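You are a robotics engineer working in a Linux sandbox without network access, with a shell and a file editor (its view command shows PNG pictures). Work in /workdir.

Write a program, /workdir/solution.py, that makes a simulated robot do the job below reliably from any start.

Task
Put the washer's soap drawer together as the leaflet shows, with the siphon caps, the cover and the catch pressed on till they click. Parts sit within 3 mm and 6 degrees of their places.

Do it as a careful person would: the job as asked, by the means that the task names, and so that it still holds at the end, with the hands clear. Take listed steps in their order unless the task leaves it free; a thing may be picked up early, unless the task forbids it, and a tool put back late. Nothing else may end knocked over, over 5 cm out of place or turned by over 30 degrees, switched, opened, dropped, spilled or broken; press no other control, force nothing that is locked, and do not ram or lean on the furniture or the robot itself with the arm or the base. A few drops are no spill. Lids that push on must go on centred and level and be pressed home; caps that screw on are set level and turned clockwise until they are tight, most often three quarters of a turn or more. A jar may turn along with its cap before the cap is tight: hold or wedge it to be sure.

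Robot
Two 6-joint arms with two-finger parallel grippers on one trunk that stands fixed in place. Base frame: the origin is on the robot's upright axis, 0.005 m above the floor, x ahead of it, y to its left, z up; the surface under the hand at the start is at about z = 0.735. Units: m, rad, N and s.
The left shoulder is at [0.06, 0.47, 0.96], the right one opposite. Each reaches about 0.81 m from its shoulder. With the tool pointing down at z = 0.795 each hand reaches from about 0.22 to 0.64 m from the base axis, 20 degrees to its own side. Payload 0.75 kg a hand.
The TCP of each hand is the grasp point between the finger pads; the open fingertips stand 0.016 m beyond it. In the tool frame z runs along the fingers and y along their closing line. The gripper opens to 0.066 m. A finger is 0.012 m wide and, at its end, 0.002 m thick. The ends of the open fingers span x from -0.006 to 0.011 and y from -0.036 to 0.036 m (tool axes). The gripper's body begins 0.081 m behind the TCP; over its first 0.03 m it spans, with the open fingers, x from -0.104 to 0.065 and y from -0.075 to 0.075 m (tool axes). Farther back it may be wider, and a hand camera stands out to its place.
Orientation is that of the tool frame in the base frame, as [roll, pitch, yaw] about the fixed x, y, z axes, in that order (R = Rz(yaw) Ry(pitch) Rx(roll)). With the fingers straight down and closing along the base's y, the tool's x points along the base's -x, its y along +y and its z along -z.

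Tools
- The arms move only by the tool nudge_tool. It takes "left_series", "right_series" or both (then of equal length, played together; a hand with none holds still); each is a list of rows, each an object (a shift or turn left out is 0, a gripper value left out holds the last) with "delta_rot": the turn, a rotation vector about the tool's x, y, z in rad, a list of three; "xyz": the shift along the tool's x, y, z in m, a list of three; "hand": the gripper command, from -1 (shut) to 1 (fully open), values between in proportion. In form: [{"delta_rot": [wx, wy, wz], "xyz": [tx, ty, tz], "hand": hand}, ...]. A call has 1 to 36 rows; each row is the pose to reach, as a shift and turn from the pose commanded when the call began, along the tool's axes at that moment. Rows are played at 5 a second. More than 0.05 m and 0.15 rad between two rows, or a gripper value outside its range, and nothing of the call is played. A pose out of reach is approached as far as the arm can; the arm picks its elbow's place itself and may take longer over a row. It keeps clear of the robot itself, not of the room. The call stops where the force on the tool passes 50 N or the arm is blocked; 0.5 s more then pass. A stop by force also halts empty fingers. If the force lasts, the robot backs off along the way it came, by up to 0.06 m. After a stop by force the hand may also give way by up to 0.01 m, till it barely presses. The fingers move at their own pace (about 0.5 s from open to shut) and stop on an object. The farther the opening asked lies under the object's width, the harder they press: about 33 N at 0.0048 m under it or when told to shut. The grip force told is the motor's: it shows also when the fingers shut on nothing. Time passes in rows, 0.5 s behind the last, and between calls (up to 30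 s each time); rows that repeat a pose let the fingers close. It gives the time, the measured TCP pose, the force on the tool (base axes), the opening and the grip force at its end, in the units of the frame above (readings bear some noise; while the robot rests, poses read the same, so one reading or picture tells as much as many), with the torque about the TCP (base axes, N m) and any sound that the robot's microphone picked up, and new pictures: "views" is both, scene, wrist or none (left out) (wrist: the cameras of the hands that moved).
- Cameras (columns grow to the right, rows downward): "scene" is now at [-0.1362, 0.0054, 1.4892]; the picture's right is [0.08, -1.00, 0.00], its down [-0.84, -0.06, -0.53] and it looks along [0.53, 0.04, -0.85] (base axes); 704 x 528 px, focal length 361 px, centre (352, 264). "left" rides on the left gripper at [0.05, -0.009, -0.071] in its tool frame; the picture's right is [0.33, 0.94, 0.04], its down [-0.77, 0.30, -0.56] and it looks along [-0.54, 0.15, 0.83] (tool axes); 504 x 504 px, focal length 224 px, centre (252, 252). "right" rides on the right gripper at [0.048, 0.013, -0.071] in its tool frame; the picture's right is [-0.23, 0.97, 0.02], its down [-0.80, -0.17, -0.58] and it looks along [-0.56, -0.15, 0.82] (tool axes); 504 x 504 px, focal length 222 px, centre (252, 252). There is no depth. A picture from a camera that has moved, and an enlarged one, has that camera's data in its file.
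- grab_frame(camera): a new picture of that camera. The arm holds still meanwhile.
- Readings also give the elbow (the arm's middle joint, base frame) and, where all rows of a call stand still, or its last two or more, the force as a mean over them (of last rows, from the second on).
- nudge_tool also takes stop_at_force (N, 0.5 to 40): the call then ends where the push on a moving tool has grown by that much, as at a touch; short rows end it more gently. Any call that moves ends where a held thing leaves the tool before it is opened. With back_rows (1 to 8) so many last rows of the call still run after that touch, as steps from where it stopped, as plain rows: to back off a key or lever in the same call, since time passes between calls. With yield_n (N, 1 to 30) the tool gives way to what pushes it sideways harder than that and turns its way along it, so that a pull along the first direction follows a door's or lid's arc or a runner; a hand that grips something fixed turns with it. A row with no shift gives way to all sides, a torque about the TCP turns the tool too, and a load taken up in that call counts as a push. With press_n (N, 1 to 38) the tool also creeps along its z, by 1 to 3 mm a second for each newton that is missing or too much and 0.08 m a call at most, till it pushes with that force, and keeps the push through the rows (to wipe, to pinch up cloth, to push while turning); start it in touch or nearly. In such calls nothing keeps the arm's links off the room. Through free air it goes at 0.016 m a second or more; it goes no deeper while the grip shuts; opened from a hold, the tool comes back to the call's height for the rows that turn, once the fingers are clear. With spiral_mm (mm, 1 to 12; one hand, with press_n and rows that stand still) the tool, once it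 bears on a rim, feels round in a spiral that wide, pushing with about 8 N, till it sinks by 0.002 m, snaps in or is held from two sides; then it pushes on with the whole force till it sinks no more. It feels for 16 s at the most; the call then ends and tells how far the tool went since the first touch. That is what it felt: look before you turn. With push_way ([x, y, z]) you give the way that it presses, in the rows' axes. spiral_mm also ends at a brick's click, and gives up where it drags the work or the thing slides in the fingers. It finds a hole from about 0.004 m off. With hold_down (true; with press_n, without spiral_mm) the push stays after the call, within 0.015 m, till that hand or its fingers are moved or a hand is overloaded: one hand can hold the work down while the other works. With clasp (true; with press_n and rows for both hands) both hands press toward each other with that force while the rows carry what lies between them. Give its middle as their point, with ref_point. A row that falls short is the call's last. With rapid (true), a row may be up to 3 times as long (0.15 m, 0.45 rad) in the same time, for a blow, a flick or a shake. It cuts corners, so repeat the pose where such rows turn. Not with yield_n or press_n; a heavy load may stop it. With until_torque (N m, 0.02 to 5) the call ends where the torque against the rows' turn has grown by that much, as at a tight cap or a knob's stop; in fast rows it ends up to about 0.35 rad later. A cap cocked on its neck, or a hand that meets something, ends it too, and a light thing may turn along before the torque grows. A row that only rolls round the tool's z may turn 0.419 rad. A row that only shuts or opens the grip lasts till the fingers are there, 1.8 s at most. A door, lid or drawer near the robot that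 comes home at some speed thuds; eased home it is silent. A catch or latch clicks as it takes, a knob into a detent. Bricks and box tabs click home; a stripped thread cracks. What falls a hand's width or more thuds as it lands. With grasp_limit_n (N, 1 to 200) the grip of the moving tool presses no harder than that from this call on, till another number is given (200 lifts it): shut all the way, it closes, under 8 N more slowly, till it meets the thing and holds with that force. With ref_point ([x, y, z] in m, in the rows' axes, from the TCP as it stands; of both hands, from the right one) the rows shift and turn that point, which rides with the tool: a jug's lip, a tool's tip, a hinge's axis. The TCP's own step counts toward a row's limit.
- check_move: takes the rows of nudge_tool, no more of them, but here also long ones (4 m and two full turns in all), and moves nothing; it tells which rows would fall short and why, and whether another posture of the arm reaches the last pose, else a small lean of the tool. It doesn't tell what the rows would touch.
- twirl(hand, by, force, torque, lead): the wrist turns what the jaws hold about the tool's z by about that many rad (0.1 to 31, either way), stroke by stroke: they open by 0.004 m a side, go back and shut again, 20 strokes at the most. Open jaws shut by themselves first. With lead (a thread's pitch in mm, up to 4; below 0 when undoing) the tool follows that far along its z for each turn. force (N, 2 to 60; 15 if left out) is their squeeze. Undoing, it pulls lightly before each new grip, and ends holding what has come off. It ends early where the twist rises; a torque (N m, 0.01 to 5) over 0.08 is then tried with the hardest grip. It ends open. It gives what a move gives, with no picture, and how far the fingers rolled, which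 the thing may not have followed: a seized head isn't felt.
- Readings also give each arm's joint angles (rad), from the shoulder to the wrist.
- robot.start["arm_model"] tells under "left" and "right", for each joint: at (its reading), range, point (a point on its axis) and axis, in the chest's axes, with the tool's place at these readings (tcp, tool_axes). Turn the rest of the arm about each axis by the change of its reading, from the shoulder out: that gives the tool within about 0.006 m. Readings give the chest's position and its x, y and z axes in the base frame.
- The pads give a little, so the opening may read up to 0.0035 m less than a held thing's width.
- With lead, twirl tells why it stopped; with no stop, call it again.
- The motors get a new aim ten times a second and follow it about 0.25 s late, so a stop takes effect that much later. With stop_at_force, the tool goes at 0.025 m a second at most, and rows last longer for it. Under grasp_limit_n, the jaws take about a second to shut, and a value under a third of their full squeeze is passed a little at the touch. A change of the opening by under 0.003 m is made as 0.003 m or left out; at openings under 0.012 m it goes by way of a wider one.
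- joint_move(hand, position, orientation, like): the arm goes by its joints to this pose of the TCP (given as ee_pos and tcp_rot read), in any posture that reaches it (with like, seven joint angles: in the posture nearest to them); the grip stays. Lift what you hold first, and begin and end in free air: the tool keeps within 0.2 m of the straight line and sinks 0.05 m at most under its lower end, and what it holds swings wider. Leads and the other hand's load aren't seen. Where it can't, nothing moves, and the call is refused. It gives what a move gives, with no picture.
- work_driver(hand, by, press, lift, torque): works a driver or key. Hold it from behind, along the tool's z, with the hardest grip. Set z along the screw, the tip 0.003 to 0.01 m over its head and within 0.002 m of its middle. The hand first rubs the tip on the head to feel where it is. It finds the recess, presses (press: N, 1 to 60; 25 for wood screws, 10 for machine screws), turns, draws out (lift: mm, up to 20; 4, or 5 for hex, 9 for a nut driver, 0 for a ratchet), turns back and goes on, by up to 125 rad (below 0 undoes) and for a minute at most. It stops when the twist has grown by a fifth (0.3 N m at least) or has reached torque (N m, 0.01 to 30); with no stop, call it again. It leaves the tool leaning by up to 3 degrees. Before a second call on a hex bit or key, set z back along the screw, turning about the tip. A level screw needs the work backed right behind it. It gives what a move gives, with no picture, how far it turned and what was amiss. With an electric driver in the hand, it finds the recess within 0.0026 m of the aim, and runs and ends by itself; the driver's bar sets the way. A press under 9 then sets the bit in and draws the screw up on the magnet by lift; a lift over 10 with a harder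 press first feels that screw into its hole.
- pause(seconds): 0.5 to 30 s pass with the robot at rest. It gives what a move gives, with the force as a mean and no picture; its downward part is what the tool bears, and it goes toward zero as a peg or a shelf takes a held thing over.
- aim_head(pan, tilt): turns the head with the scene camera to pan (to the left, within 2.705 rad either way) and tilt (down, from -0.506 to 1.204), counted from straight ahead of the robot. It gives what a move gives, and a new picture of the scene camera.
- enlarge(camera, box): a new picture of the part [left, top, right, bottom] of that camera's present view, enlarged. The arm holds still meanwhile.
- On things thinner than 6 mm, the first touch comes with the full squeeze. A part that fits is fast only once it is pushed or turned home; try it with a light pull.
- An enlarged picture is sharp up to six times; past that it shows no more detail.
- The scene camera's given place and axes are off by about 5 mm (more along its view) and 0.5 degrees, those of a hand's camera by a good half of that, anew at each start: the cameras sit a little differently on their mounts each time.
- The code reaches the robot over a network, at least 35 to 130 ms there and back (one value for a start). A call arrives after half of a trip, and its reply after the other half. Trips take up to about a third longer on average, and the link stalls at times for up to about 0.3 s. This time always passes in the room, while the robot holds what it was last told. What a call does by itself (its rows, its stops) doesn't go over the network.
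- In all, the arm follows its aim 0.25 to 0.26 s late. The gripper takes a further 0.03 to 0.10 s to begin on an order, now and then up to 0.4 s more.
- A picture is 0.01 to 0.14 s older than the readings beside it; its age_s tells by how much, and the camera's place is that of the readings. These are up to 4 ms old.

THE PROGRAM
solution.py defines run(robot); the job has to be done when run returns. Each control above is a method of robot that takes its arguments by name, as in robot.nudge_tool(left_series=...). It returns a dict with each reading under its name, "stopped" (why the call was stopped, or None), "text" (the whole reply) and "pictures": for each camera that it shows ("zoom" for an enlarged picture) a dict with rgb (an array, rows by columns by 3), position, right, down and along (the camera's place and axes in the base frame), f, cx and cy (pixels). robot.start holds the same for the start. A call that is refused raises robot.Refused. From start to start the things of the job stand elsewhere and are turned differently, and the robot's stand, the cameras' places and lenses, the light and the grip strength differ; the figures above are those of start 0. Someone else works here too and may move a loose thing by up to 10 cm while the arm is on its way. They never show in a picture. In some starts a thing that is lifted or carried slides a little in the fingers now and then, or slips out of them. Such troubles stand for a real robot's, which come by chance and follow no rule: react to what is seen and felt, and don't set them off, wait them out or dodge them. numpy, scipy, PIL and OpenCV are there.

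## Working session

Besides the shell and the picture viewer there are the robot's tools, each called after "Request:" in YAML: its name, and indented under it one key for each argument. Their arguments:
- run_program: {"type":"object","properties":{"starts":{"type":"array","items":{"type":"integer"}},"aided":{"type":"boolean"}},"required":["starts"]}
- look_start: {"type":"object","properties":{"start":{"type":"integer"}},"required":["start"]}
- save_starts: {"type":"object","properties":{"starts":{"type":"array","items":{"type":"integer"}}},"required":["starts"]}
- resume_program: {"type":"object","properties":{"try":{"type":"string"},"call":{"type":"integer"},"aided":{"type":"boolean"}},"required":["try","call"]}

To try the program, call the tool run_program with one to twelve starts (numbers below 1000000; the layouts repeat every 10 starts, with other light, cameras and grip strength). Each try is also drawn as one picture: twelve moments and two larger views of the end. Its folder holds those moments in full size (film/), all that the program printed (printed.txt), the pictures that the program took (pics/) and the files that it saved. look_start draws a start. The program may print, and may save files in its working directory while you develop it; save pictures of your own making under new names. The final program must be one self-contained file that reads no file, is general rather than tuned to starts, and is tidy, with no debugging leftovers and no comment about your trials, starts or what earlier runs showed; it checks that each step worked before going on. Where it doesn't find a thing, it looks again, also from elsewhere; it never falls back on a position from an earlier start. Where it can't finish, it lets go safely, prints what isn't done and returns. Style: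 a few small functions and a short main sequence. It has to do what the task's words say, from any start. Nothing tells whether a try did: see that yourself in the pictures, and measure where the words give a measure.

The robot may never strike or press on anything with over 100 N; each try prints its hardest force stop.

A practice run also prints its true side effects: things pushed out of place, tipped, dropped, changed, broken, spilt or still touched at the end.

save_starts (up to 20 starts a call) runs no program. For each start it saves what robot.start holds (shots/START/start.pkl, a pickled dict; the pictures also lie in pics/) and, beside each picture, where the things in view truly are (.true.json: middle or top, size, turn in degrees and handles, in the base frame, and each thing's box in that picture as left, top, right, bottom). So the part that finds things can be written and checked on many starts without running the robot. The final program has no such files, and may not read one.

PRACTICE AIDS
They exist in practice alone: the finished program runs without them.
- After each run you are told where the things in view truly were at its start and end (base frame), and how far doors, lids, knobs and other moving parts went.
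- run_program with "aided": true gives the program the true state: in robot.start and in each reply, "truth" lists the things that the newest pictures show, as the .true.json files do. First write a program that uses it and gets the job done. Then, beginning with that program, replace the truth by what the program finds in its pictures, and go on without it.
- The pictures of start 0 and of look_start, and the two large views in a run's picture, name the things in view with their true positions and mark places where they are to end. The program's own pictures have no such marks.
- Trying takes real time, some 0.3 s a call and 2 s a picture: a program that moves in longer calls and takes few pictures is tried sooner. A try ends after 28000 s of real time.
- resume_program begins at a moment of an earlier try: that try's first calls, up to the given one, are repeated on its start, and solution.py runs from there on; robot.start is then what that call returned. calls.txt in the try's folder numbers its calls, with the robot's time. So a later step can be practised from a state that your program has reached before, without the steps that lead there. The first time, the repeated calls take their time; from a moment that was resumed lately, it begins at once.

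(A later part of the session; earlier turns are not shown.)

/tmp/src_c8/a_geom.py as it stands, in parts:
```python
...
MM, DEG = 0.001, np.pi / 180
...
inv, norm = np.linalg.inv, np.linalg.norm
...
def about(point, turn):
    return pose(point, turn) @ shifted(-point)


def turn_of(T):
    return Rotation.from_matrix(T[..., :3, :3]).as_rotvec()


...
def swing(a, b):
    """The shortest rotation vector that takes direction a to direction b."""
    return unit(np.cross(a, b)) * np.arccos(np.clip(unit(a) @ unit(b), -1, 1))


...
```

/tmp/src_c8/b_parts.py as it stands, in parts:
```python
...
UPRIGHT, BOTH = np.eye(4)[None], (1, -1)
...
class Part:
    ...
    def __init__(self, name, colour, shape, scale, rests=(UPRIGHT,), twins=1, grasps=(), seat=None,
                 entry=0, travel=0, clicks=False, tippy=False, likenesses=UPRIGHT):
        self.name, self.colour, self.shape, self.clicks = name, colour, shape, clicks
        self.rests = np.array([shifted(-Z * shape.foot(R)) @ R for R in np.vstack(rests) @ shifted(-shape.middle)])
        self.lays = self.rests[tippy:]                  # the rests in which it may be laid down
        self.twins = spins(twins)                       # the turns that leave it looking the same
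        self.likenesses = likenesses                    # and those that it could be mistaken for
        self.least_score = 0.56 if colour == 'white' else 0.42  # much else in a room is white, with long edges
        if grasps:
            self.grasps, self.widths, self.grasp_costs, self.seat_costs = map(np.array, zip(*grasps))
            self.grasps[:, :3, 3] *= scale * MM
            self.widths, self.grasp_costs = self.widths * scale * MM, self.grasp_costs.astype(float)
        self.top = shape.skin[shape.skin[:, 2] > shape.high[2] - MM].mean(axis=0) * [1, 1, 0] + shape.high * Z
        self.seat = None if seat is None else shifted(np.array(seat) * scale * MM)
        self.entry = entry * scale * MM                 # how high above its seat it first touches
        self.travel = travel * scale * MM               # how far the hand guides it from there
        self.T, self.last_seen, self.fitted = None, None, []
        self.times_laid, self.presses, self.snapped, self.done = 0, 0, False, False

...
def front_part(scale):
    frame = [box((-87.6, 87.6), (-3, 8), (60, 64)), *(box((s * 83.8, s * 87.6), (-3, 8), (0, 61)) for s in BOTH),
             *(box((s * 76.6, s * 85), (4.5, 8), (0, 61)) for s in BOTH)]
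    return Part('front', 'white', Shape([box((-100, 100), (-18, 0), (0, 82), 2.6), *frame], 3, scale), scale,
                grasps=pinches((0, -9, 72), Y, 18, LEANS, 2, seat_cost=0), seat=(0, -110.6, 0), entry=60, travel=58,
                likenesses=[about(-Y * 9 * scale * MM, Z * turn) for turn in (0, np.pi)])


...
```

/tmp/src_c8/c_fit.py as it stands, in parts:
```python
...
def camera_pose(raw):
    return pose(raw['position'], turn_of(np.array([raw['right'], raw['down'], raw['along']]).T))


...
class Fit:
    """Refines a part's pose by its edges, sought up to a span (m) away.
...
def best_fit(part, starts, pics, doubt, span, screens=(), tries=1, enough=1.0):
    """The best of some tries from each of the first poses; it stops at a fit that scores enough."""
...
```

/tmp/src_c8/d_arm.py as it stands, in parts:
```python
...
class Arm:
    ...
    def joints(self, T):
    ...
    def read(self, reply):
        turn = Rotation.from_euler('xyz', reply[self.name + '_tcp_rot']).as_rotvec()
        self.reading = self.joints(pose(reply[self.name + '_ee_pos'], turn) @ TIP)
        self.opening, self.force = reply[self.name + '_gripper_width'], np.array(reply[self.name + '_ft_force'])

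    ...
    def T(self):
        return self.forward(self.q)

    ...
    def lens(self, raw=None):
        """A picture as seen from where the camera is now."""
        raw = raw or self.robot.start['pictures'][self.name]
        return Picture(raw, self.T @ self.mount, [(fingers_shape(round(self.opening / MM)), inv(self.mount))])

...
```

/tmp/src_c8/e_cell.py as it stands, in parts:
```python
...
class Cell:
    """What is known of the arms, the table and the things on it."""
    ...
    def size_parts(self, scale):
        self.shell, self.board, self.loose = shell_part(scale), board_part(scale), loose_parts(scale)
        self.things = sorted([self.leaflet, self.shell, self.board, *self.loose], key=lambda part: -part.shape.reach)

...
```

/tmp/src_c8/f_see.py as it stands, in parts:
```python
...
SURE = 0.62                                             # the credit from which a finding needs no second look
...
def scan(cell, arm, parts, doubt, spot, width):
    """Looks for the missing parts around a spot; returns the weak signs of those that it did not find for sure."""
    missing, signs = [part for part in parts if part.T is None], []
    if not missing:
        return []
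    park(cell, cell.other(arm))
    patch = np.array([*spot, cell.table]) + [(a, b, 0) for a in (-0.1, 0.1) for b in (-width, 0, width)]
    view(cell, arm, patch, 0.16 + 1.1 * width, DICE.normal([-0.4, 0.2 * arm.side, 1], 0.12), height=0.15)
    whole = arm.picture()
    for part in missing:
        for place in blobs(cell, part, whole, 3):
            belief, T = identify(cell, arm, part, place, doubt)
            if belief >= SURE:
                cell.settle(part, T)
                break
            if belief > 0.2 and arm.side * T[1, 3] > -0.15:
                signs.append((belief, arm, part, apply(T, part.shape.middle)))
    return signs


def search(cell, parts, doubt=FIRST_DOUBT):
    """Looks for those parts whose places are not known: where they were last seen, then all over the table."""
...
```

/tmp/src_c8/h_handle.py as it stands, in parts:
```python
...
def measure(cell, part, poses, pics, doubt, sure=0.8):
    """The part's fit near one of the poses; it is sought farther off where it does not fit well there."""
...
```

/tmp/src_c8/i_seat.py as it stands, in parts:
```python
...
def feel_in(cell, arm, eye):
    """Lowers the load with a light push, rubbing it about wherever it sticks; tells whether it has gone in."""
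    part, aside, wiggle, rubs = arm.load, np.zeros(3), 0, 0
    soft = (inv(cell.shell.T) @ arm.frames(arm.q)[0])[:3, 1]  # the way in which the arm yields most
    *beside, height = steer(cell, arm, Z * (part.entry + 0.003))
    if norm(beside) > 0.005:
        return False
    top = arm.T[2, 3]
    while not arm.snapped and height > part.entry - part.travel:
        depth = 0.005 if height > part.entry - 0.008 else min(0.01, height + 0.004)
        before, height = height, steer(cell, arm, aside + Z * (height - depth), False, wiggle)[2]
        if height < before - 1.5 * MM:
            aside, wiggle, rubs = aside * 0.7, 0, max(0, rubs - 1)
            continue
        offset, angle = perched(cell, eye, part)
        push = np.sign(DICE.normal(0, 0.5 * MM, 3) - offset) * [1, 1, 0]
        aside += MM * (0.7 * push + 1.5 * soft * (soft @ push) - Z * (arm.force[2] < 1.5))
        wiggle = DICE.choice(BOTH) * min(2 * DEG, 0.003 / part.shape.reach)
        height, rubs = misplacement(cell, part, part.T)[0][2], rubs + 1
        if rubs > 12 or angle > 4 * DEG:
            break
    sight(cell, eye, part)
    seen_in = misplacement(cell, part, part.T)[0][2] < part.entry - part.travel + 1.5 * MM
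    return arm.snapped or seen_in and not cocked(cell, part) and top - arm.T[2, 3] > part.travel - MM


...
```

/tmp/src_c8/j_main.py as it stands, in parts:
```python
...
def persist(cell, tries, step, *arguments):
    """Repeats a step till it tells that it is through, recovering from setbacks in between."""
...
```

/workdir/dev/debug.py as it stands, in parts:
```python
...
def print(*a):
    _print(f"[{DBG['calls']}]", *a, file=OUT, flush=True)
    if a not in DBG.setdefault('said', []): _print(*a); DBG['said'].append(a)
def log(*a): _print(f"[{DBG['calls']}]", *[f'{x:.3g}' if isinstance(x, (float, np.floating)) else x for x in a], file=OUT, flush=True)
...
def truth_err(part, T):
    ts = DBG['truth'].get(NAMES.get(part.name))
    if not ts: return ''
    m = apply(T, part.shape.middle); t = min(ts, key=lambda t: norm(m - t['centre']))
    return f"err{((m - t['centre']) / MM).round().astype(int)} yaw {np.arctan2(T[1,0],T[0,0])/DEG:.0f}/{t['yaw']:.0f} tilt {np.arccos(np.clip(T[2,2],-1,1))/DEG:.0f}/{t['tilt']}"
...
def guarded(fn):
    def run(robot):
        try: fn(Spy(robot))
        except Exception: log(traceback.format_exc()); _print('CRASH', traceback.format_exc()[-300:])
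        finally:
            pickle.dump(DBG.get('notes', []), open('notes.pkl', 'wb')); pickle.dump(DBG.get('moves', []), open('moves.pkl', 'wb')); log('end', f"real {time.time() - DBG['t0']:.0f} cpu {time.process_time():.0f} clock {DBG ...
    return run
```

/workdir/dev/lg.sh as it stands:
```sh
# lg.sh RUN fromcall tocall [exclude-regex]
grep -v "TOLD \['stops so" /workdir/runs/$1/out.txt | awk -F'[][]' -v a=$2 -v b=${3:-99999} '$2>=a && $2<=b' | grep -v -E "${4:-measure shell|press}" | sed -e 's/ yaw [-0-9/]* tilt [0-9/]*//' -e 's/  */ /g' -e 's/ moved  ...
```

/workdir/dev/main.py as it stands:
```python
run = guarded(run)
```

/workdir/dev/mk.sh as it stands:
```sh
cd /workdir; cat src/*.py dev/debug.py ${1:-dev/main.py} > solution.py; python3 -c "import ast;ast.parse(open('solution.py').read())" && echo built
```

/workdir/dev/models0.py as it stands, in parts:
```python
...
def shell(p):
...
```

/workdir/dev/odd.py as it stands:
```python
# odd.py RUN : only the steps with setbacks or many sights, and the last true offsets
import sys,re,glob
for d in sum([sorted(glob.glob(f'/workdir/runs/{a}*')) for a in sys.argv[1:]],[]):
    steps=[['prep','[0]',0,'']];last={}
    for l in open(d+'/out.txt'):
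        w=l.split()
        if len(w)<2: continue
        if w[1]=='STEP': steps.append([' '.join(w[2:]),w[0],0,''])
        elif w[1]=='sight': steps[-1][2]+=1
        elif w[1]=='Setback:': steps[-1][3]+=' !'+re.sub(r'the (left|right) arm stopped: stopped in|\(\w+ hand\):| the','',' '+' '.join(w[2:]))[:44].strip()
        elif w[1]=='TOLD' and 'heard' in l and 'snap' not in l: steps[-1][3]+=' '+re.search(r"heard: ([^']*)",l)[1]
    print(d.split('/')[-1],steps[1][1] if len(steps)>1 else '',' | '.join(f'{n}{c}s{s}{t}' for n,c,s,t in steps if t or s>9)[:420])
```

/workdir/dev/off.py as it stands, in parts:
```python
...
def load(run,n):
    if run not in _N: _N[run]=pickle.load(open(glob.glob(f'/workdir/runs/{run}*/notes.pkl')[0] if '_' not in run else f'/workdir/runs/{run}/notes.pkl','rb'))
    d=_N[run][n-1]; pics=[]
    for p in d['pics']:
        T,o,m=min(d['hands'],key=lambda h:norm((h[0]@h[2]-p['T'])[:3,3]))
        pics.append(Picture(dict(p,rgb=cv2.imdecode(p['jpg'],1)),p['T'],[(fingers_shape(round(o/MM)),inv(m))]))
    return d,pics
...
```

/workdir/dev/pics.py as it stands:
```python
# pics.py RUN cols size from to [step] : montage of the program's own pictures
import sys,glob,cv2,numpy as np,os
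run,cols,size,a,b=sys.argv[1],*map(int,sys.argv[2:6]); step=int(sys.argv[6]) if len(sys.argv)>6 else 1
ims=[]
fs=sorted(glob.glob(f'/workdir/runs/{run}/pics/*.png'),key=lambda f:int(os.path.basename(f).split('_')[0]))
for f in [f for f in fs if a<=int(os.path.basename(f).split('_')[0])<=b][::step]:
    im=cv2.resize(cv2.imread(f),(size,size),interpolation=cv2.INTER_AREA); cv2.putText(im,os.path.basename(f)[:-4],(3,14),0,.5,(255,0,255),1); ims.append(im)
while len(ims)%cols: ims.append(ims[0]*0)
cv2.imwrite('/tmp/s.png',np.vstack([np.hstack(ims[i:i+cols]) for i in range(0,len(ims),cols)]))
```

View /tmp/s.png

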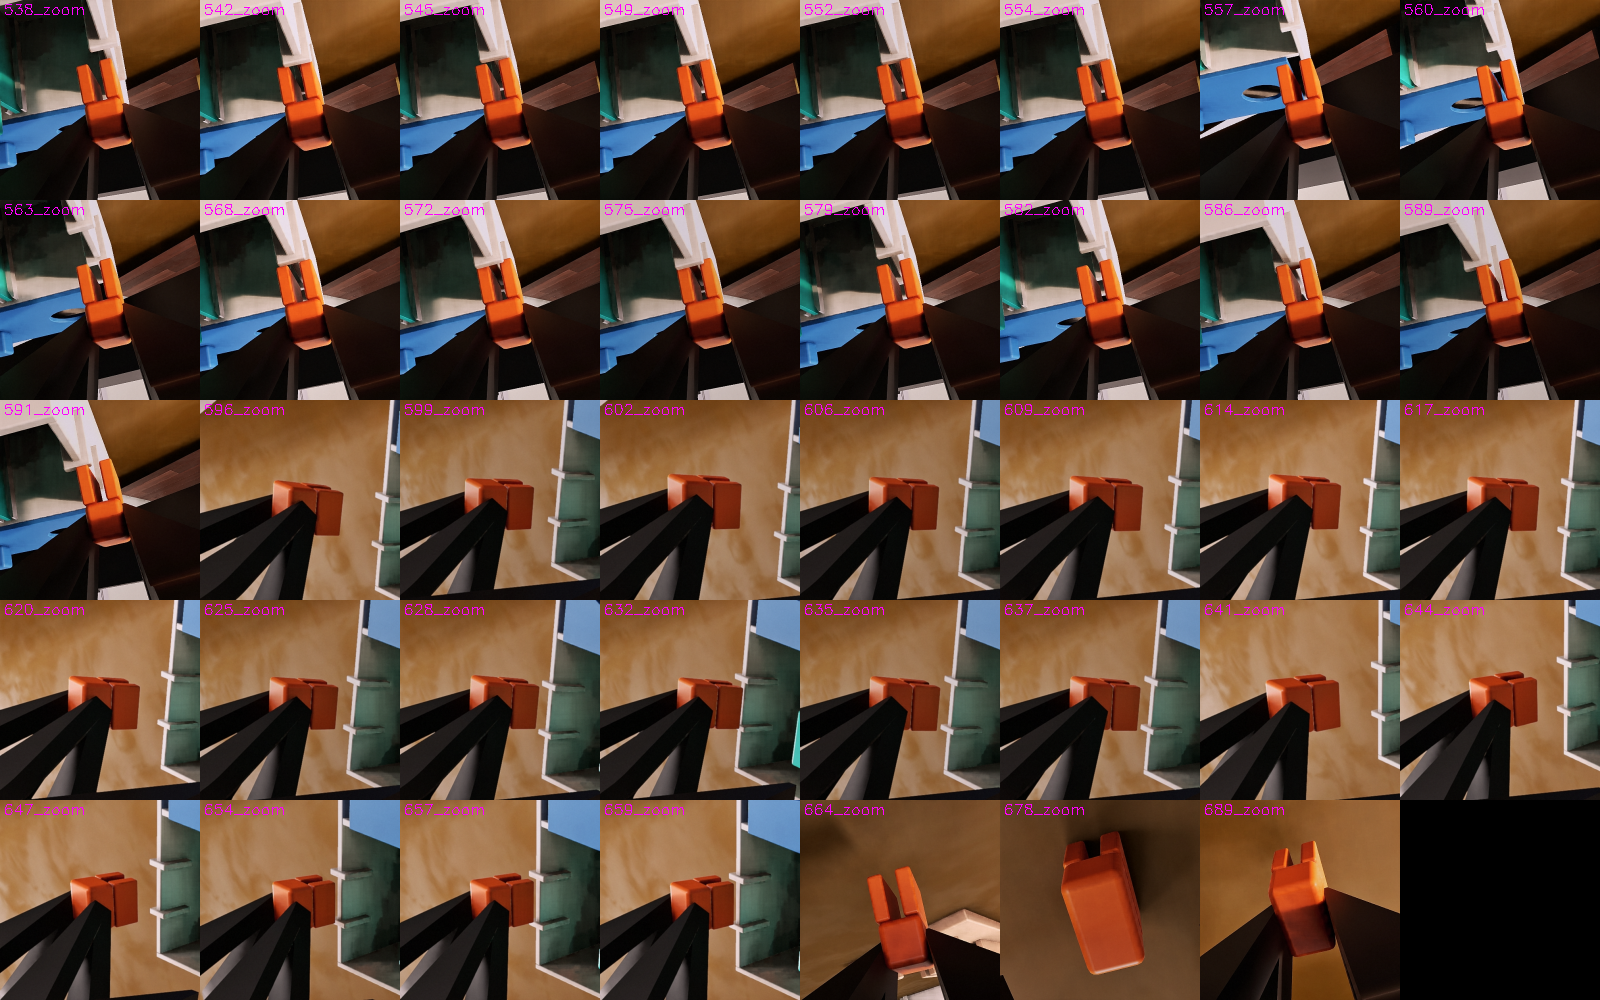

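```bash
cd /workdir && sh dev/mk.sh && cat dev/debug.py | head -80
```

```text
built

# ---- development only
import time, pickle, traceback, os
np.set_printoptions(precision=2, suppress=True, linewidth=220)
OUT = open('out.txt', 'w'); DBG = dict(n=0, calls=0, truth={}, t0=time.time(), cell=None, clock=0)
_print = print
def print(*a):
    _print(f"[{DBG['calls']}]", *a, file=OUT, flush=True)
    if a not in DBG.setdefault('said', []): _print(*a); DBG['said'].append(a)
def log(*a): _print(f"[{DBG['calls']}]", *[f'{x:.3g}' if isinstance(x, (float, np.floating)) else x for x in a], file=OUT, flush=True)
NAMES = {'shell': 'soap drawer shell', 'cover': 'softener cover', 'gate': 'liquid gate', 'comb': 'powder comb', 'front': 'drawer front', 'catch': 'drawer catch', 'board': 'slotted board', 'rear cap': 'siphon cap', 'front cap': 'siphon cap', 'leaflet': 'leaflet'}
def truth_err(part, T):
    ts = DBG['truth'].get(NAMES.get(part.name))
    if not ts: return ''
    m = apply(T, part.shape.middle); t = min(ts, key=lambda t: norm(m - t['centre']))
    return f"err{((m - t['centre']) / MM).round().astype(int)} yaw {np.arctan2(T[1,0],T[0,0])/DEG:.0f}/{t['yaw']:.0f} tilt {np.arccos(np.clip(T[2,2],-1,1))/DEG:.0f}/{t['tilt']}"
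def note(what, part, pic, fit, *more):
    if fit is None: return log(what, part.name if part else '', *more)
    DBG['n'] += 1; os.makedirs('n', exist_ok=True); ims = []
    for m in fit.matches:
        im = m.pic.rgb.copy(); J, off, w = m.pull(fit.T, np.zeros(3), 1)
        for u, o, ww in zip(m.pic.project(apply(fit.T, m.points)), off, w):
            cv2.circle(im, tuple((u * 16).astype(int).tolist()), 12, (0, 220, 0) if ww > .25 and abs(o) < 1.2 else (255, 0, 0), -1, cv2.LINE_AA, 4)
        cv2.putText(im, f"{DBG['n']} {what} {part.name if part else ''} {fit.score:.2f}", (4, 20), 0, .7, (255, 0, 255), 2); ims.append(im[..., ::-1])
    DBG.setdefault('notes', []).append(dict(what=what, part=part and part.name, T=fit.T, score=fit.score, jpg=[cv2.imencode('.jpg', i)[1] for i in ims], hands=[(a.T, a.opening, a.mount) for a in DBG['cell'].arms], world={p.name: p.T for p in DBG['cell'].standing()}, fitted=[p.name for p in DBG['cell'].shell.fitted], scale=DBG['cell'].shell.shape.high[0] / .083, table=DBG['cell'].table,
        pics=[dict(jpg=cv2.imencode('.jpg', m.pic.rgb, [1, 97, cv2.IMWRITE_JPEG_SAMPLING_FACTOR, cv2.IMWRITE_JPEG_SAMPLING_FACTOR_444])[1], f=m.pic.f, cx=m.pic.centre[0] + .5, cy=m.pic.centre[1] + .5, T=m.pic.T) for m in fit.matches]))
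    log(f"#{DBG['n']}", what, part.name if part else '', f'{fit.score:.2f}/{sum(len(m.points) for m in fit.matches)}', truth_err(part, fit.T) if part else '', *more)
def state(cell, arm, part):
    D = inv(cell.shell.T @ part.seat) @ (arm.T @ arm.hold if arm.load else part.T); D = D @ min(part.twins, key=lambda W: norm(turn_of(D @ W)))
    out = [np.r_[D[:3, 3] / MM, (turn_of(D) if len(part.twins) < 5 else swing(Z, D[:3, 2])) / DEG].round(1), arm.force]
    if DBG['truth'].get(NAMES[part.name]):
        s = DBG['truth']['soap drawer shell'][0]; t = min(DBG['truth'][NAMES[part.name]], key=lambda t: norm(np.array(t['centre']) - apply(cell.shell.T @ part.seat, part.shape.middle)))
        out += ['TRUE', ((turned(Z, -s['yaw'] * DEG)[:3, :3] @ (np.array(t['centre']) - s['centre']) - apply(part.seat, part.shape.middle) + Z * cell.shell.shape.high[2] * 30 / 62) / MM).round(1)]
    return out
class Spy:
    def __init__(s, robot): s.robot, s.start, s.Refused = robot, robot.start, robot.Refused; s.keep(robot.start)
    def keep(s, r):
        DBG['clock'] = r.get('clock', DBG['clock']); DBG['last'] = {**DBG.get('last', {}), **{k: v for k, v in r.items() if k != 'pictures'}}
        t = r.get('truth') or []
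        if isinstance(t, dict): t = t.get('things', [])
        for n in {x['name'] for x in t}: DBG['truth'][n] = [x for x in t if x['name'] == n]
        odd = [l for l in r['text'].split('\n') if l and not l.startswith(('left', 'right', 'chest', 'clock', 'head', 'stops so', 'stopped')) and 'picture' not in l and l != 'taken' and 'times; it' not in l]
        if odd or r.get('stopped'): log('TOLD', odd, r.get('stopped'))
    def __getattr__(s, name):
        def call(**k):
            DBG['calls'] += 1; r = getattr(s.robot, name)(**k); s.keep(r); return r
        return call
_Cell = Cell
class Cell(_Cell):
    def __init__(s, robot): super().__init__(robot); DBG['cell'] = s
_follow = Arm.follow
def follow(s, path, free=True):
    l0, q0, g0 = s.lead, s.reading, s.goal; told = _follow(s, path, False)
    DBG.setdefault('moves', []).append((s.name, free, len(path), l0, s.lead, q0, g0, s.goal, s.reading))
    if free: s.relax()
    return told
Arm.follow = follow
_advance = advance
def advance(cell, part):
    if not any(a.load for a in cell.arms):
        DBG.setdefault('states', {})[DBG['calls']] = pickle.dumps(dict(scale=cell.shell.shape.high[0] / .083, table=cell.table, fitted=[p.name for p in cell.shell.fitted],
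            parts={p.name: {k: getattr(p, k) for k in ('T', 'last_seen', 'snapped', 'done', 'presses')} for p in cell.things}, arms=[{k: getattr(a, k) for k in ('offsets', 'mount', 'lead', 'aim', 'goal', 'grip')} for a in cell.arms]))
        pickle.dump(DBG['states'], open('states.pkl', 'wb')); log('STEP', part.name)
    return _advance(cell, part)
def restore(cell, run, call):
    s = pickle.loads(pickle.load(open(f'/workdir/runs/{run}/states.pkl', 'rb'))[call]); cell.size_parts(s['scale']); cell.table = s['table']
    for p in cell.things: p.__dict__.update(s['parts'][p.name])
    cell.shell.fitted = [p for p in cell.loose if p.name in s['fitted']]
    for a, d in zip(cell.arms, s['arms']): a.__dict__.update(d)
    return True
def resumed(run_name, call, fn=None):
    def go(robot):
        global calibrate, survey, advance
        DBG['calls'] = call; robot.start['pictures'] = {n: robot.grab_frame(camera=n)['pictures'][n] for n in ('left', 'right')}
        survey = lambda cell: True; calibrate = prepare = lambda cell: restore(cell, run_name, call); adv = advance; advance = lambda cell, part: part.done or adv(cell, part)
        if fn: cell = Cell(robot); prepare(cell); return fn(cell)
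        _run(robot)
    return guarded(go)
_run = run
def guarded(fn):
```

Request:
run_program:
  starts: [2300,2306]
  aided: true

```text
start 2300: the program ran to its end; ended at 1029 s after 583 calls; force stops 0; side effects: none; picture: runs/047_start2300/film.png
truly, at the start (base frame, m): soap drawer shell middle [0.507, 0.119, 0.765], turned 96.0 degrees; liquid gate middle [0.471, -0.077, 0.779], turned 112.0 degrees; powder comb middle [0.505, -0.063, 0.779], turned 121.0 degrees; drawer front middle [0.575, 0.392, 0.774], turned -178.0 degrees; siphon cap middle [0.619, -0.294, 0.746], turned -67.0 degrees; siphon cap middle [0.698, -0.257, 0.746], turned -24.0 degrees; softener cover middle [0.507, 0.27, 0.748], turned -92.0 degrees; drawer catch middle [0.611, -0.035, 0.741], turned 48.0 degrees; slotted board middle [0.511, -0.102, 0.748], turned -68.0 degrees
truly, at the end (base frame, m): soap drawer shell middle [0.331, 0.046, 0.765], turned 157.0 degrees; liquid gate middle [0.342, -0.011, 0.773], turned 157.0 degrees; powder comb middle [0.374, 0.061, 0.773], turned 157.0 degrees; drawer front middle [0.376, 0.148, 0.774], turned 157.0 degrees; siphon cap middle [0.317, 0.108, 0.763], turned -82.0 degrees; softener cover middle [0.297, 0.062, 0.798], turned 157.0 degrees; drawer catch middle [0.321, -0.06, 0.793], turned 156.0 degrees
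Setback: the right arm stopped: stopped in row 6 (right hand): the held thing left the tool; the commanded pose is now the measured one.
Setback: the left arm stopped: stopped in row 8 (left hand): the held thing left the tool; the commanded pose is now the measured one.
The soap drawer is assembled.

start 2306: the program ran to its end; ended at 1254 s after 670 calls; force stops 0; side effects: none; picture: runs/047_start2306/film.png
truly, at the start (base frame, m): soap drawer shell middle [0.486, -0.011, 0.762], turned -1.0 degrees; liquid gate middle [0.456, -0.308, 0.777], turned 98.0 degrees; powder comb middle [0.494, -0.284, 0.777], turned 87.0 degrees; drawer front middle [0.665, 0.26, 0.772], turned 77.0 degrees; siphon cap middle [0.385, -0.335, 0.743], turned -124.0 degrees; siphon cap middle [0.59, -0.288, 0.743], turned -135.0 degrees; softener cover middle [0.489, 0.296, 0.745], turned 138.0 degrees; drawer catch middle [0.502, -0.446, 0.738], turned -171.0 degrees; slotted board middle [0.5, -0.325, 0.745], turned -83.0 degrees
truly, at the end (base frame, m): soap drawer shell middle [0.355, -0.073, 0.762], turned 29.0 degrees; liquid gate middle [0.303, -0.046, 0.771], turned 29.0 degrees; powder comb middle [0.342, -0.116, 0.771], turned -151.0 degrees; drawer front middle [0.411, -0.171, 0.772], turned 29.0 degrees; siphon cap middle [0.365, -0.012, 0.76], turned -50.0 degrees; softener cover middle [0.389, -0.056, 0.796], turned -150.0 degrees; drawer catch middle [0.276, 0.001, 0.79], turned 29.0 degrees; slotted board middle [0.5, -0.325, 0.745], turned -83.0 degrees
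Setback: the catch does not lie as planned.
Setback: the left arm stopped: stopped in row 5 (left hand): the held thing left the tool; the commanded pose is now the measured one.
Setback: the front is not where it was.
Setback: the right arm stopped: stopped in row 7 (right hand): the held thing left the tool; the commanded pose is now the measured one.
The soap drawer is assembled.
```

```bash
cd /workdir && python3 dev/odd.py 047; cat dev/base0.py | head -30; cat runs/046_start2300/pics/497_zoom.json; W=170 sh dev/lg.sh 047_start2300 0 9999 | grep -E "calibrated|STEP|plan catch|station" | cut -c1-170 | tail -22
```

```text
047_start2300 [83] rear cap[100]s0 !right arm stopped: stopped in row 6  held t | front[492]s0 !left arm stopped: stopped in row 8  held th | front[508]s12
047_start2306 [74] catch[377]s0 !catch does not lie as planned. | catch[381]s0 !catch does not lie as planned. | front[515]s0 !left arm stopped: stopped in row 5  held th | front[531]s0 !front is not where it was. | front[598]s0 !right arm stopped: stopped in row 7  held t
import numpy as np, pickle, json
from scipy.spatial.transform import Rotation as Ro
np.set_printoptions(precision=4,suppress=True,linewidth=200)
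def unit(v): v=np.array(v,float); return v/np.linalg.norm(v)
def pose(R=np.eye(3),p=(0,0,0)):
    T=np.eye(4);T[:3,:3]=R;T[:3,3]=p;return T
inv=np.linalg.inv
def rot(v): return Ro.from_rotvec(v).as_matrix()
def rv(R): return Ro.from_matrix(R[:3,:3]).as_rotvec()
def Rz(a): return rot([0,0,a])
def Ry(a): return rot([0,a,0])
def Rx(a): return rot([a,0,0])
SG={'left':-1,'right':1}
L1,L2,L3,A0=0.30585,0.3,0.1997,0.19595
def sh(h): return np.array([.06,-.47*SG[h],.96])
def fk(h,q):
    s=SG[h];B=Rz(s*q[0])
    w=sh(h)+B@(Ry(q[1]+A0)[:,2]*L1+Ry(q[1]+q[2])[:,2]*L2)
    R=B@Ry(q[1]+q[2])@Rz(s*q[3])@Ry(q[4])@Rz(s*q[5])
    return pose(R,w+R[:,2]*L3)
def ik(h,T):
    s=SG[h];w=T[:3,3]-T[:3,2]*L3-sh(h);az=np.arctan2(w[1],w[0]);d=np.linalg.norm(w)
    if d>0.598: return None
    e=np.arccos((d*d-L1*L1-L2*L2)/(2*L1*L2));a=np.arccos(w[2]/d)-np.arctan2(L2*np.sin(e),L1+L2*np.cos(e))
    M=(Rz(az)@Ry(a+e)).T@T[:3,:3]
    q=np.array([s*az,a-A0,e+A0,s*np.arctan2(M[1,2],M[0,2]),np.arccos(M[2,2]),s*np.arctan2(M[2,1],-M[2,0])])
    if q[4]>2.15 or q[4]<.25 or abs(q[5])>3 or abs(q[3])>2.2 or q[1]>1.2: return None
    return q
def camT(p): return pose(Ro.from_matrix(np.array([p['right'],p['down'],p['along']]).T).as_matrix(),p['position'])
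class Bot:
{"position": [0.3967, -0.1112, 0.839], "right": [-0.5412, -0.8139, 0.2111], "down": [-0.0247, 0.2663, 0.9636], "along": [-0.8405, 0.5163, -0.1642], "f": 668.6, "cx": 289.2, "cy": 372.3, "age_s": 0.123}[355] STEP comb
[355] station 0.586
[359] STEP gate
[359] station 0.602
[397] STEP gate
[397] station 0.296
[401] STEP catch
[401] station 0.297
[423] STEP catch
[423] station 0.297
[423] plan catch right 12.2 15 [(127, 0, 2.8, 45, [0.52, -0.34]), (127, 0, 2.4, 45, [0.37, -0.35]), (18, 0, 1.4, 45, [0.37, -0.35]), (18, 0, 1.6, 45, [0.32, -0.05])]
[445] STEP catch
[445] station 0.297
[445] plan catch right 3.02 18 [(18, 0, 1.4, 45, [0.37, -0.35]), (18, 0, 1.6, 45, [0.32, -0.05])]
[478] STEP catch
[478] station 0.113
[492] STEP front
[492] station 0.115
[508] STEP front
[512] station 0.115
[576] STEP front
[576] station 0
```

```bash
cd /workdir && cat > /tmp/an.py <<'E'
import glob,json,pickle,os,sys
exec(''.join(open(f).read() for f in sorted(glob.glob('/workdir/src/*.py'))))
np.set_printoptions(precision=1,suppress=True,linewidth=200)
def note(*a): pass
def raw(run,n):
    f=glob.glob(f'/workdir/runs/{run}/pics/{n}*.json')[0]; d=json.load(open(f)); d['rgb']=cv2.imread(f[:-4]+'png')[...,::-1].copy(); return d
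run,ref='046_start2300','047_start2300'
S=pickle.loads(pickle.load(open(f'/workdir/runs/{ref}/states.pkl','rb'))[445])
class Bot: start=pickle.load(open('/workdir/shots/2300/start.pkl','rb'))
cell=Cell(Bot); m0=[a.mount for a in cell.arms]; cell.size_parts(S['scale']); cell.table=S['table']
for p in cell.things: p.__dict__.update(S['parts'][p.name])
cell.shell.fitted=[p for p in cell.loose if p.name in S['fitted']]
for a,d in zip(cell.arms,S['arms']): a.__dict__.update(d)
arm=cell.arms[0]; part=cell.loose[5]; arm.load=part; arm.opening=0.011
cell.arms[1].reading=cell.arms[1].home
def pic(n,k=0):
    r=raw(run,'%03d'%n); a=cell.arms[k]; a.reading=a.joints(camera_pose(r)@inv(m0[k])); return a.lens(r)
p=pic(485)
fits=[(Fit(part,arm.T@inv(g),[p],(3,3,5,5),.004),i) for i,g in enumerate(part.grasps[:48])]
f,i=max(fits,key=lambda x:x[0].score); print('grasp',i,f.score); arm.hold=inv(arm.T)@f.T
f=best_fit(cell.shell,[cell.shell.T],[pic(487)],(15,4,1.5,6),.02,tries=20); print(f.score); cell.shell.T=f.T
for n in (486,489,492,497,500,503,507,510,513,516,519,523,526,529,532,538,542,545,549,552,557,560,563,568,572,575,579,582,586,589):
    P=[pic(n),pic(n+1)]
    fs=measure(cell,cell.shell,[cell.shell.T],P,(5,4,1.5,3),.7); cell.shell.T=fs.T
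    f=measure(cell,part,[arm.T@arm.hold],P[:1],(2,2,3,3)); arm.hold=inv(arm.T)@f.T
    D=inv(cell.shell.T@part.seat)@f.T; D=D@min(part.twins,key=lambda W:norm(turn_of(D@W)))
    print(n,'%.2f %.2f'%(fs.score,f.score),D[:3,3]/MM,turn_of(D)/DEG,'shell',fs.T[:3,3]/MM,swing(Z,fs.T[:3,2])[:2]/DEG,'q',arm.reading.round(2).tolist())
E
ls shots | head -50 | tr '\n' ' '
```

```text
0 1 10 100 101 102 103 104 105 106 107 108 109 11 110 111 112 113 114 115 116 117 118 119 12 120 121 122 123 124 125 126 127 128 129 13 130 131 132 133 134 135 136 137 138 139 14 140 141 142 
```

Request:
save_starts:
  starts: [2300,2306]

```text
shots/2300: start.pkl, pics/000_scene.true.json, pics/000_right.true.json, pics/000_left.true.json
shots/2306: start.pkl, pics/000_scene.true.json, pics/000_right.true.json, pics/000_left.true.json
```

```bash
cd /workdir && python3 /tmp/an.py
```

```text
grasp 18 0.8106841798889383
0.6482200985786734
486 0.68 0.80 [-2.6  2.4 39.2] [ 0.9  0.1 -0.3] shell [326.1  51.1 734.4] [0.1 0.2] q [0.72, 1.0, 1.03, 0.69, 1.55, -2.17]
489 0.68 0.81 [ 0.9  0.8 34.8] [ 0.2  0.1 -0.2] shell [325.9  50.8 734.7] [0.1 0.2] q [0.73, 1.0, 1.04, 0.7, 1.53, -2.19]
492 0.68 0.79 [ 1.2  0.7 24.2] [-0.1 -0.3 -0. ] shell [326.1  51.3 734.4] [0.1 0.3] q [0.73, 1.03, 1.04, 0.7, 1.52, -2.21]
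497 0.65 0.80 [-0.3  0.1 15.2] [-0.3 -0.1 -0.6] shell [326.1  52.7 734.4] [0.1 0.3] q [0.72, 1.04, 1.04, 0.71, 1.5, -2.22]
500 0.64 0.79 [-0.9  0.2 15.2] [-0.5 -0.2 -1.7] shell [327.1  56.7 734.5] [0.1 0.3] q [0.72, 1.06, 1.01, 0.71, 1.51, -2.21]
503 0.66 0.79 [-1.   0.7 15.1] [-0.8 -0.2 -1.7] shell [326.9  61.6 734.5] [0.1 0.4] q [0.73, 1.07, 0.98, 0.71, 1.52, -2.21]
507 0.65 0.78 [-0.2  0.1 15.1] [-0.7  0.1 -1.8] shell [326.8  68.  734.6] [0.1 0.4] q [0.74, 1.09, 0.95, 0.72, 1.53, -2.19]
510 0.65 0.79 [-0.2  0.2 15.1] [-0.9  0.1 -2.1] shell [325.8  79.8 734.5] [0.1 0.4] q [0.76, 1.11, 0.91, 0.72, 1.53, -2.16]
513 0.67 0.79 [-0.4  0.  15.2] [-0.6  0.1 -1.4] shell [324.3  92.3 734.3] [0.2 0.3] q [0.78, 1.14, 0.85, 0.73, 1.54, -2.13]
516 0.68 0.79 [-0.4  0.3 15.2] [-0.5  0.1 -0.4] shell [322.2 107.4 734.4] [0.2 0.3] q [0.8, 1.17, 0.78, 0.74, 1.56, -2.09]
519 0.67 0.77 [-0.2  1.  15. ] [-1.3  0.4 -0.3] shell [320.7 123.4 734.5] [0.  0.4] q [0.82, 1.21, 0.71, 0.75, 1.56, -2.05]
523 0.67 0.79 [-0.5  1.4 15.1] [-1.1  0.7  0. ] shell [320.5 138.8 734.4] [0.1 0.4] q [0.84, 1.27, 0.59, 0.75, 1.6, -2.0]
526 0.65 0.72 [-0.8  1.5 15.1] [-0.8  1.   0.5] shell [319.6 156.  734.1] [0.1 0.4] q [0.86, 1.36, 0.4, 0.75, 1.66, -1.92]
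529 0.74 0.77 [ 8.7 -3.2 22. ] [-0.6  1.1  1.5] shell [318.7 165.  734.6] [0.1 0.2] q [0.9, 1.41, 0.26, 0.75, 1.69, -1.83]
532 0.75 0.76 [11.6 -6.9 26.2] [-1.5  1.2  1.6] shell [318.8 164.8 734.7] [0.1 0.2] q [0.9, 1.42, 0.23, 0.76, 1.7, -1.83]
538 0.69 0.73 [ 4.7 -5.4 15.6] [-2.1  0.5  1.5] shell [318.7 165.3 734.3] [0.2 0.2] q [0.89, 1.41, 0.29, 0.76, 1.66, -1.87]
542 0.71 0.69 [ 1.6 -2.  13.4] [-1.7 -0.7  1.9] shell [318.2 165.9 734.4] [0.2 0.3] q [0.88, 1.4, 0.33, 0.76, 1.65, -1.89]
545 0.70 0.72 [-0.6 -1.2 15.2] [-2.1  0.6  1.7] shell [318.5 165.9 734.5] [0.2 0.3] q [0.88, 1.38, 0.36, 0.76, 1.64, -1.91]
549 0.70 0.78 [-2.3 -0.7 15.2] [-1.8  1.5  2.1] shell [317.8 166.4 734.4] [0.2 0.3] q [0.88, 1.39, 0.34, 0.75, 1.65, -1.9]
552 0.68 0.75 [-2.2 -0.8 15.2] [-2.1  1.6  2.1] shell [316.8 167.8 734.2] [0.2 0.3] q [0.88, 1.38, 0.36, 0.76, 1.64, -1.9]
557 0.71 0.81 [ 2.3  0.8 42.3] [-1.6  1.9  2.3] shell [317.1 167.8 734.2] [0.1 0.2] q [0.89, 1.33, 0.36, 0.76, 1.67, -1.86]
560 0.71 0.77 [-2.2  0.1 35.2] [ 0.   0.3 -0.1] shell [317.2 168.2 734.6] [0.1 0.2] q [0.88, 1.37, 0.33, 0.78, 1.68, -1.82]
563 0.61 0.74 [ 1.8  0.7 25.5] [ 0.3 -0.5 -0.2] shell [317.2 167.8 734.2] [0.1 0.1] q [0.88, 1.37, 0.36, 0.79, 1.66, -1.84]
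568 0.65 0.78 [-0.7  0.1 15.2] [-0.7 -0.8 -0.3] shell [315.9 169.1 734.3] [0.1 0.4] q [0.87, 1.39, 0.37, 0.8, 1.63, -1.87]
572 0.66 0.72 [ 1.5  0.8 13.3] [-0.2 -0.9 -0.1] shell [316.2 171.6 734.4] [-0.   0.4] q [0.88, 1.4, 0.33, 0.79, 1.64, -1.84]
575 0.68 0.70 [ 0.7  0.9 13.2] [-0.7 -0.8 -0.6] shell [316.5 173.4 734.1] [-0.1  0.4] q [0.88, 1.41, 0.33, 0.8, 1.64, -1.85]
579 0.68 0.74 [-1.8 -0.2 17.9] [-0.6  0.6 -0.5] shell [317.1 174.6 734.6] [0.2 0.3] q [0.88, 1.42, 0.28, 0.79, 1.66, -1.83]
582 0.66 0.78 [-4.7 -0.9 21.6] [-1.4  1.2 -0.4] shell [316.7 175.  734.5] [0.2 0.3] q [0.88, 1.41, 0.3, 0.79, 1.65, -1.84]
586 0.68 0.75 [-6.9  2.7 15.1] [-1.5  2.5 -0.7] shell [316.8 176.9 734.5] [0.1 0.4] q [0.88, 1.4, 0.33, 0.79, 1.63, -1.86]
589 0.69 0.76 [-3.9  5.6 14.8] [-1.7  3.6 -0.8] shell [317.  182.  734.3] [-0.   0.4] q [0.88, 1.42, 0.3, 0.8, 1.64, -1.85]
```

```bash
cd /workdir && grep -E "measure shell" runs/047_start2300/out.txt | sed -n 20,21p; cat > dev/drag.py <<'E'
# drag.py RUNS : per feel_in with rubs: the shell's total drift after each rub, and the heights
import sys,re,glob,numpy as np
vec=lambda s:np.array(s.split(),float)
N=0
for d in sum([sorted(glob.glob(f'/workdir/runs/{a}*')) for a in sys.argv[1:]],[]):
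    try: L=open(d+'/out.txt').read().split('\n')
    except OSError: continue
    seq=[];prev='';tot=np.zeros(3);mv=np.zeros(3);steered=False
    def flush():
        global N
        if seq:
            N+=1
            if max(s[2] for s in seq)>4: print(d[-13:],seq[0][0],seq[0][1],' '.join('%.0f@%.0f'%s[2:] for s in seq))
        seq.clear(); tot[:]=0
    for l in L:
        if 'measure shell' in l: mv=vec(re.search(r'moved \[(.*?)\]',l)[1])
        elif ' steer ' in l:
            steered=True
            o=vec(re.search(r'steer +\[(.*?)\]',l)[1])
            if seq and o[2]>seq[-1][3]+15: flush(); steered=False
        elif ' sight ' in l and steered:
            m=re.match(r'(\[\d+\]) sight (.*?) (left|right) \[(.*?)\]',l)
            if m: tot+=mv; seq.append((m[1],m[2],np.linalg.norm(tot[:2]),vec(m[4])[2]))
        elif 'STEP' in l or 'Setback' in l: flush(); steered=False
print(N)
E
python3 dev/drag.py 040 043 045 047
```

```text
[275] #91 measure shell 0.77/1135 err[3 4 0] yaw 156/155 tilt 0/0 moved [ 0.   -0.01 -0.02] [-0.02 -0.01 -0.01]
[278] #93 measure shell 0.77/1066 err[3 4 0] yaw 156/155 tilt 0/0 moved [ 0.   -0.02  0.03] [0.01 0.01 0.  ]
s/040_start73 [357] comb 0@55 7@56 12@-0
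s/040_start74 [326] comb 4@1
s/040_start76 [366] gate 2@48 5@-1
043_start1201 [433] catch 0@18 0@18 0@16 0@16 1@16 2@16 5@16 11@16 19@15 19@15
s/043_start80 [253] cover 1@7 4@7 5@6 5@6 5@6 5@6 5@4
s/043_start81 [431] catch 0@18 1@16 1@15 1@15 1@16 3@15 6@16 9@16 12@16 17@16 17@16
s/043_start81 [475] catch 0@18 0@18 1@18 2@18 5@17 5@17 5@17 4@15 4@15 3@15 1@15 1@15 6@15 7@15 7@15
s/043_start83 [235] cover 2@8 3@8 4@7 7@3
s/043_start88 [546] catch 0@20 0@20 1@20 3@18 4@17 3@19 4@19 4@19 3@19 3@19 7@20 13@19 21@19 21@19
s/043_start88 [649] front 0@62 0@61 4@25 12@2 20@0
s/045_start96 [466] catch 1@14 3@14 4@3
s/045_start97 [350] cover 0@7 0@7 0@7 1@7 5@2
047_start2300 [283] cover 1@8 2@7 4@6 4@3
047_start2300 [543] front 0@57 0@57 2@58 4@57 6@57 6@57 6@57 6@57 5@2
047_start2306 [458] catch 2@19 3@19 3@19 4@14 4@15 5@3
047_start2306 [652] front 2@59 5@1
258
```

```bash
cd /workdir && python3 - <<'E'
p='src/i_seat.py'; s=open(p).read()
s=s.replace("""    top = arm.T[2, 3]
    while not arm.snapped""","""    top, anchor = arm.T[2, 3], cell.shell.middle
    while not arm.snapped""")
s=s.replace("""        if rubs > 12 or angle > 4 * DEG:
""","""        dragging = norm(cell.shell.middle - anchor) > 0.008
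        if rubs > 12 or angle > 4 * DEG or dragging:
""")
open(p,'w').write(s)
E
python3 dev/pics.py 046_start2300 8 190 716 790
```

```text
(no output)
```

View /tmp/s.png

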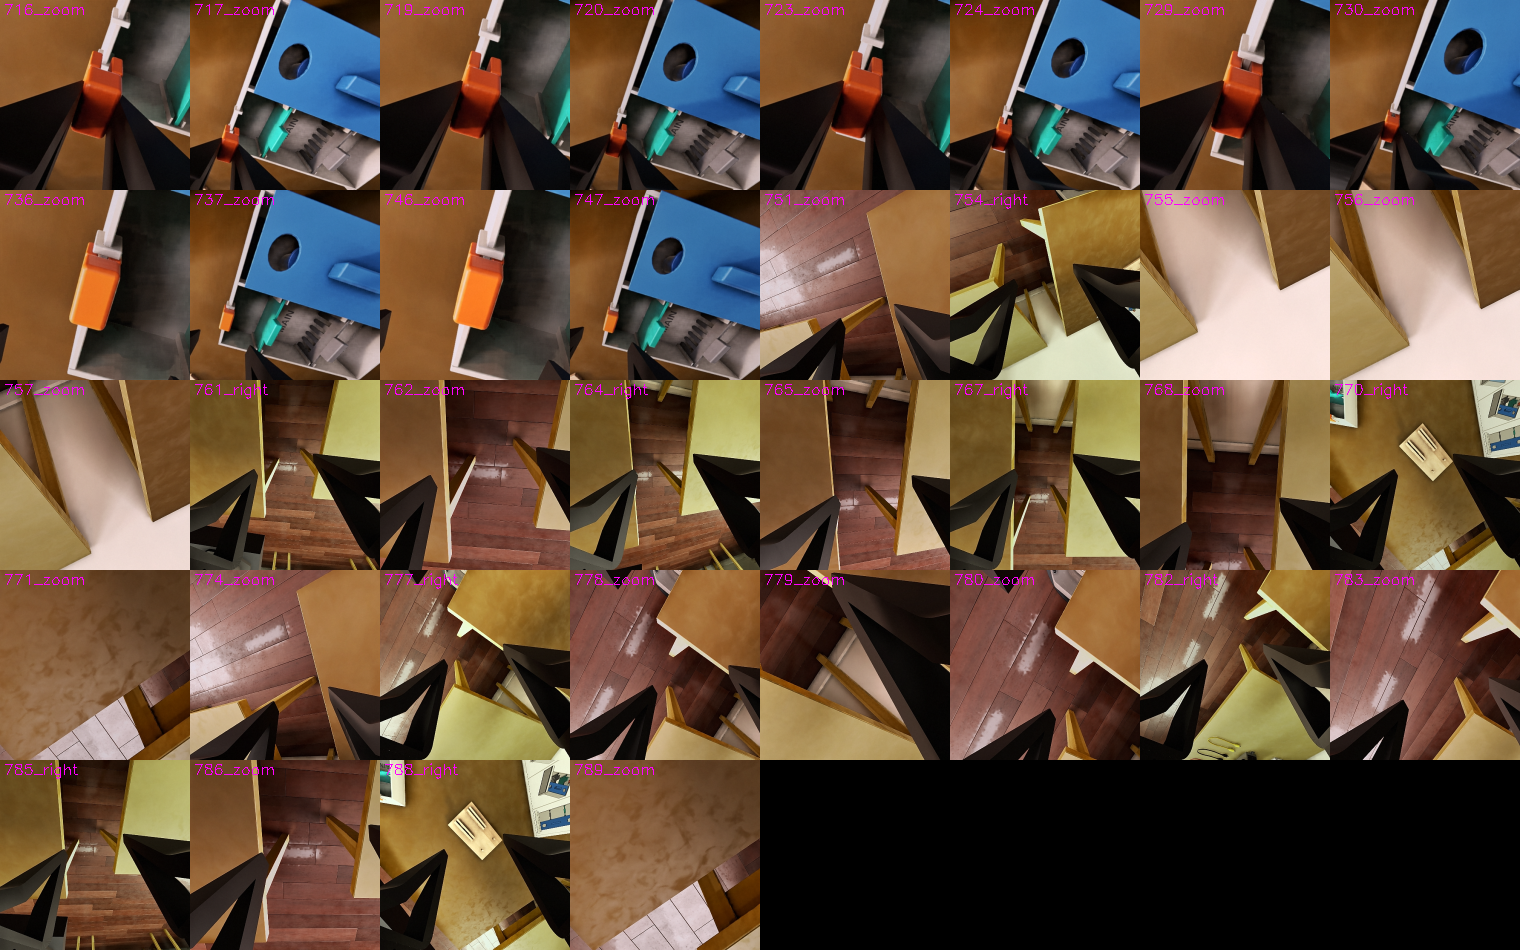

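```bash
cd /workdir && python3 - <<'E'
def sub(p,a,b):
    s=open(p).read(); assert s.count(a)==1,(p,a,s.count(a)); open(p,'w').write(s.replace(a,b))
sub('src/b_parts.py',"clicks=False, tippy=False, likenesses=UPRIGHT):","clicks=False, tippy=False, plain=False, likenesses=UPRIGHT):")
sub('src/b_parts.py',"        if grasps:\n","        self.plain = plain                              # so featureless that one view is no proof of it\n        if grasps:\n")
sub('src/b_parts.py',"                likenesses=[about(-Y * 9","                plain=True, likenesses=[about(-Y * 9")
sub('src/f_see.py',"            if belief >= SURE:\n","            if belief >= SURE and not part.plain:\n")
E
cat dev/main.py; sed -n 80,100p dev/debug.py; cat > dev/res.py <<'E'
def only_survey(robot):
    cell = Cell(robot)
    persist(cell, 3, calibrate) and persist(cell, 4, survey)
    log('FOUND', *[(p.name, truth_err(p, p.T) if p.T is not None else None) for p in cell.loose[-2:]], [p.name for p in cell.things if p.T is None])
run = guarded(only_survey)
E
sh dev/mk.sh dev/res.py
```

```text
run = guarded(run)
def guarded(fn):
    def run(robot):
        try: fn(Spy(robot))
        except Exception: log(traceback.format_exc()); _print('CRASH', traceback.format_exc()[-300:])
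        finally:
            pickle.dump(DBG.get('notes', []), open('notes.pkl', 'wb')); pickle.dump(DBG.get('moves', []), open('moves.pkl', 'wb')); log('end', f"real {time.time() - DBG['t0']:.0f} cpu {time.process_time():.0f} clock {DBG['clock']}")
    return run
built
```

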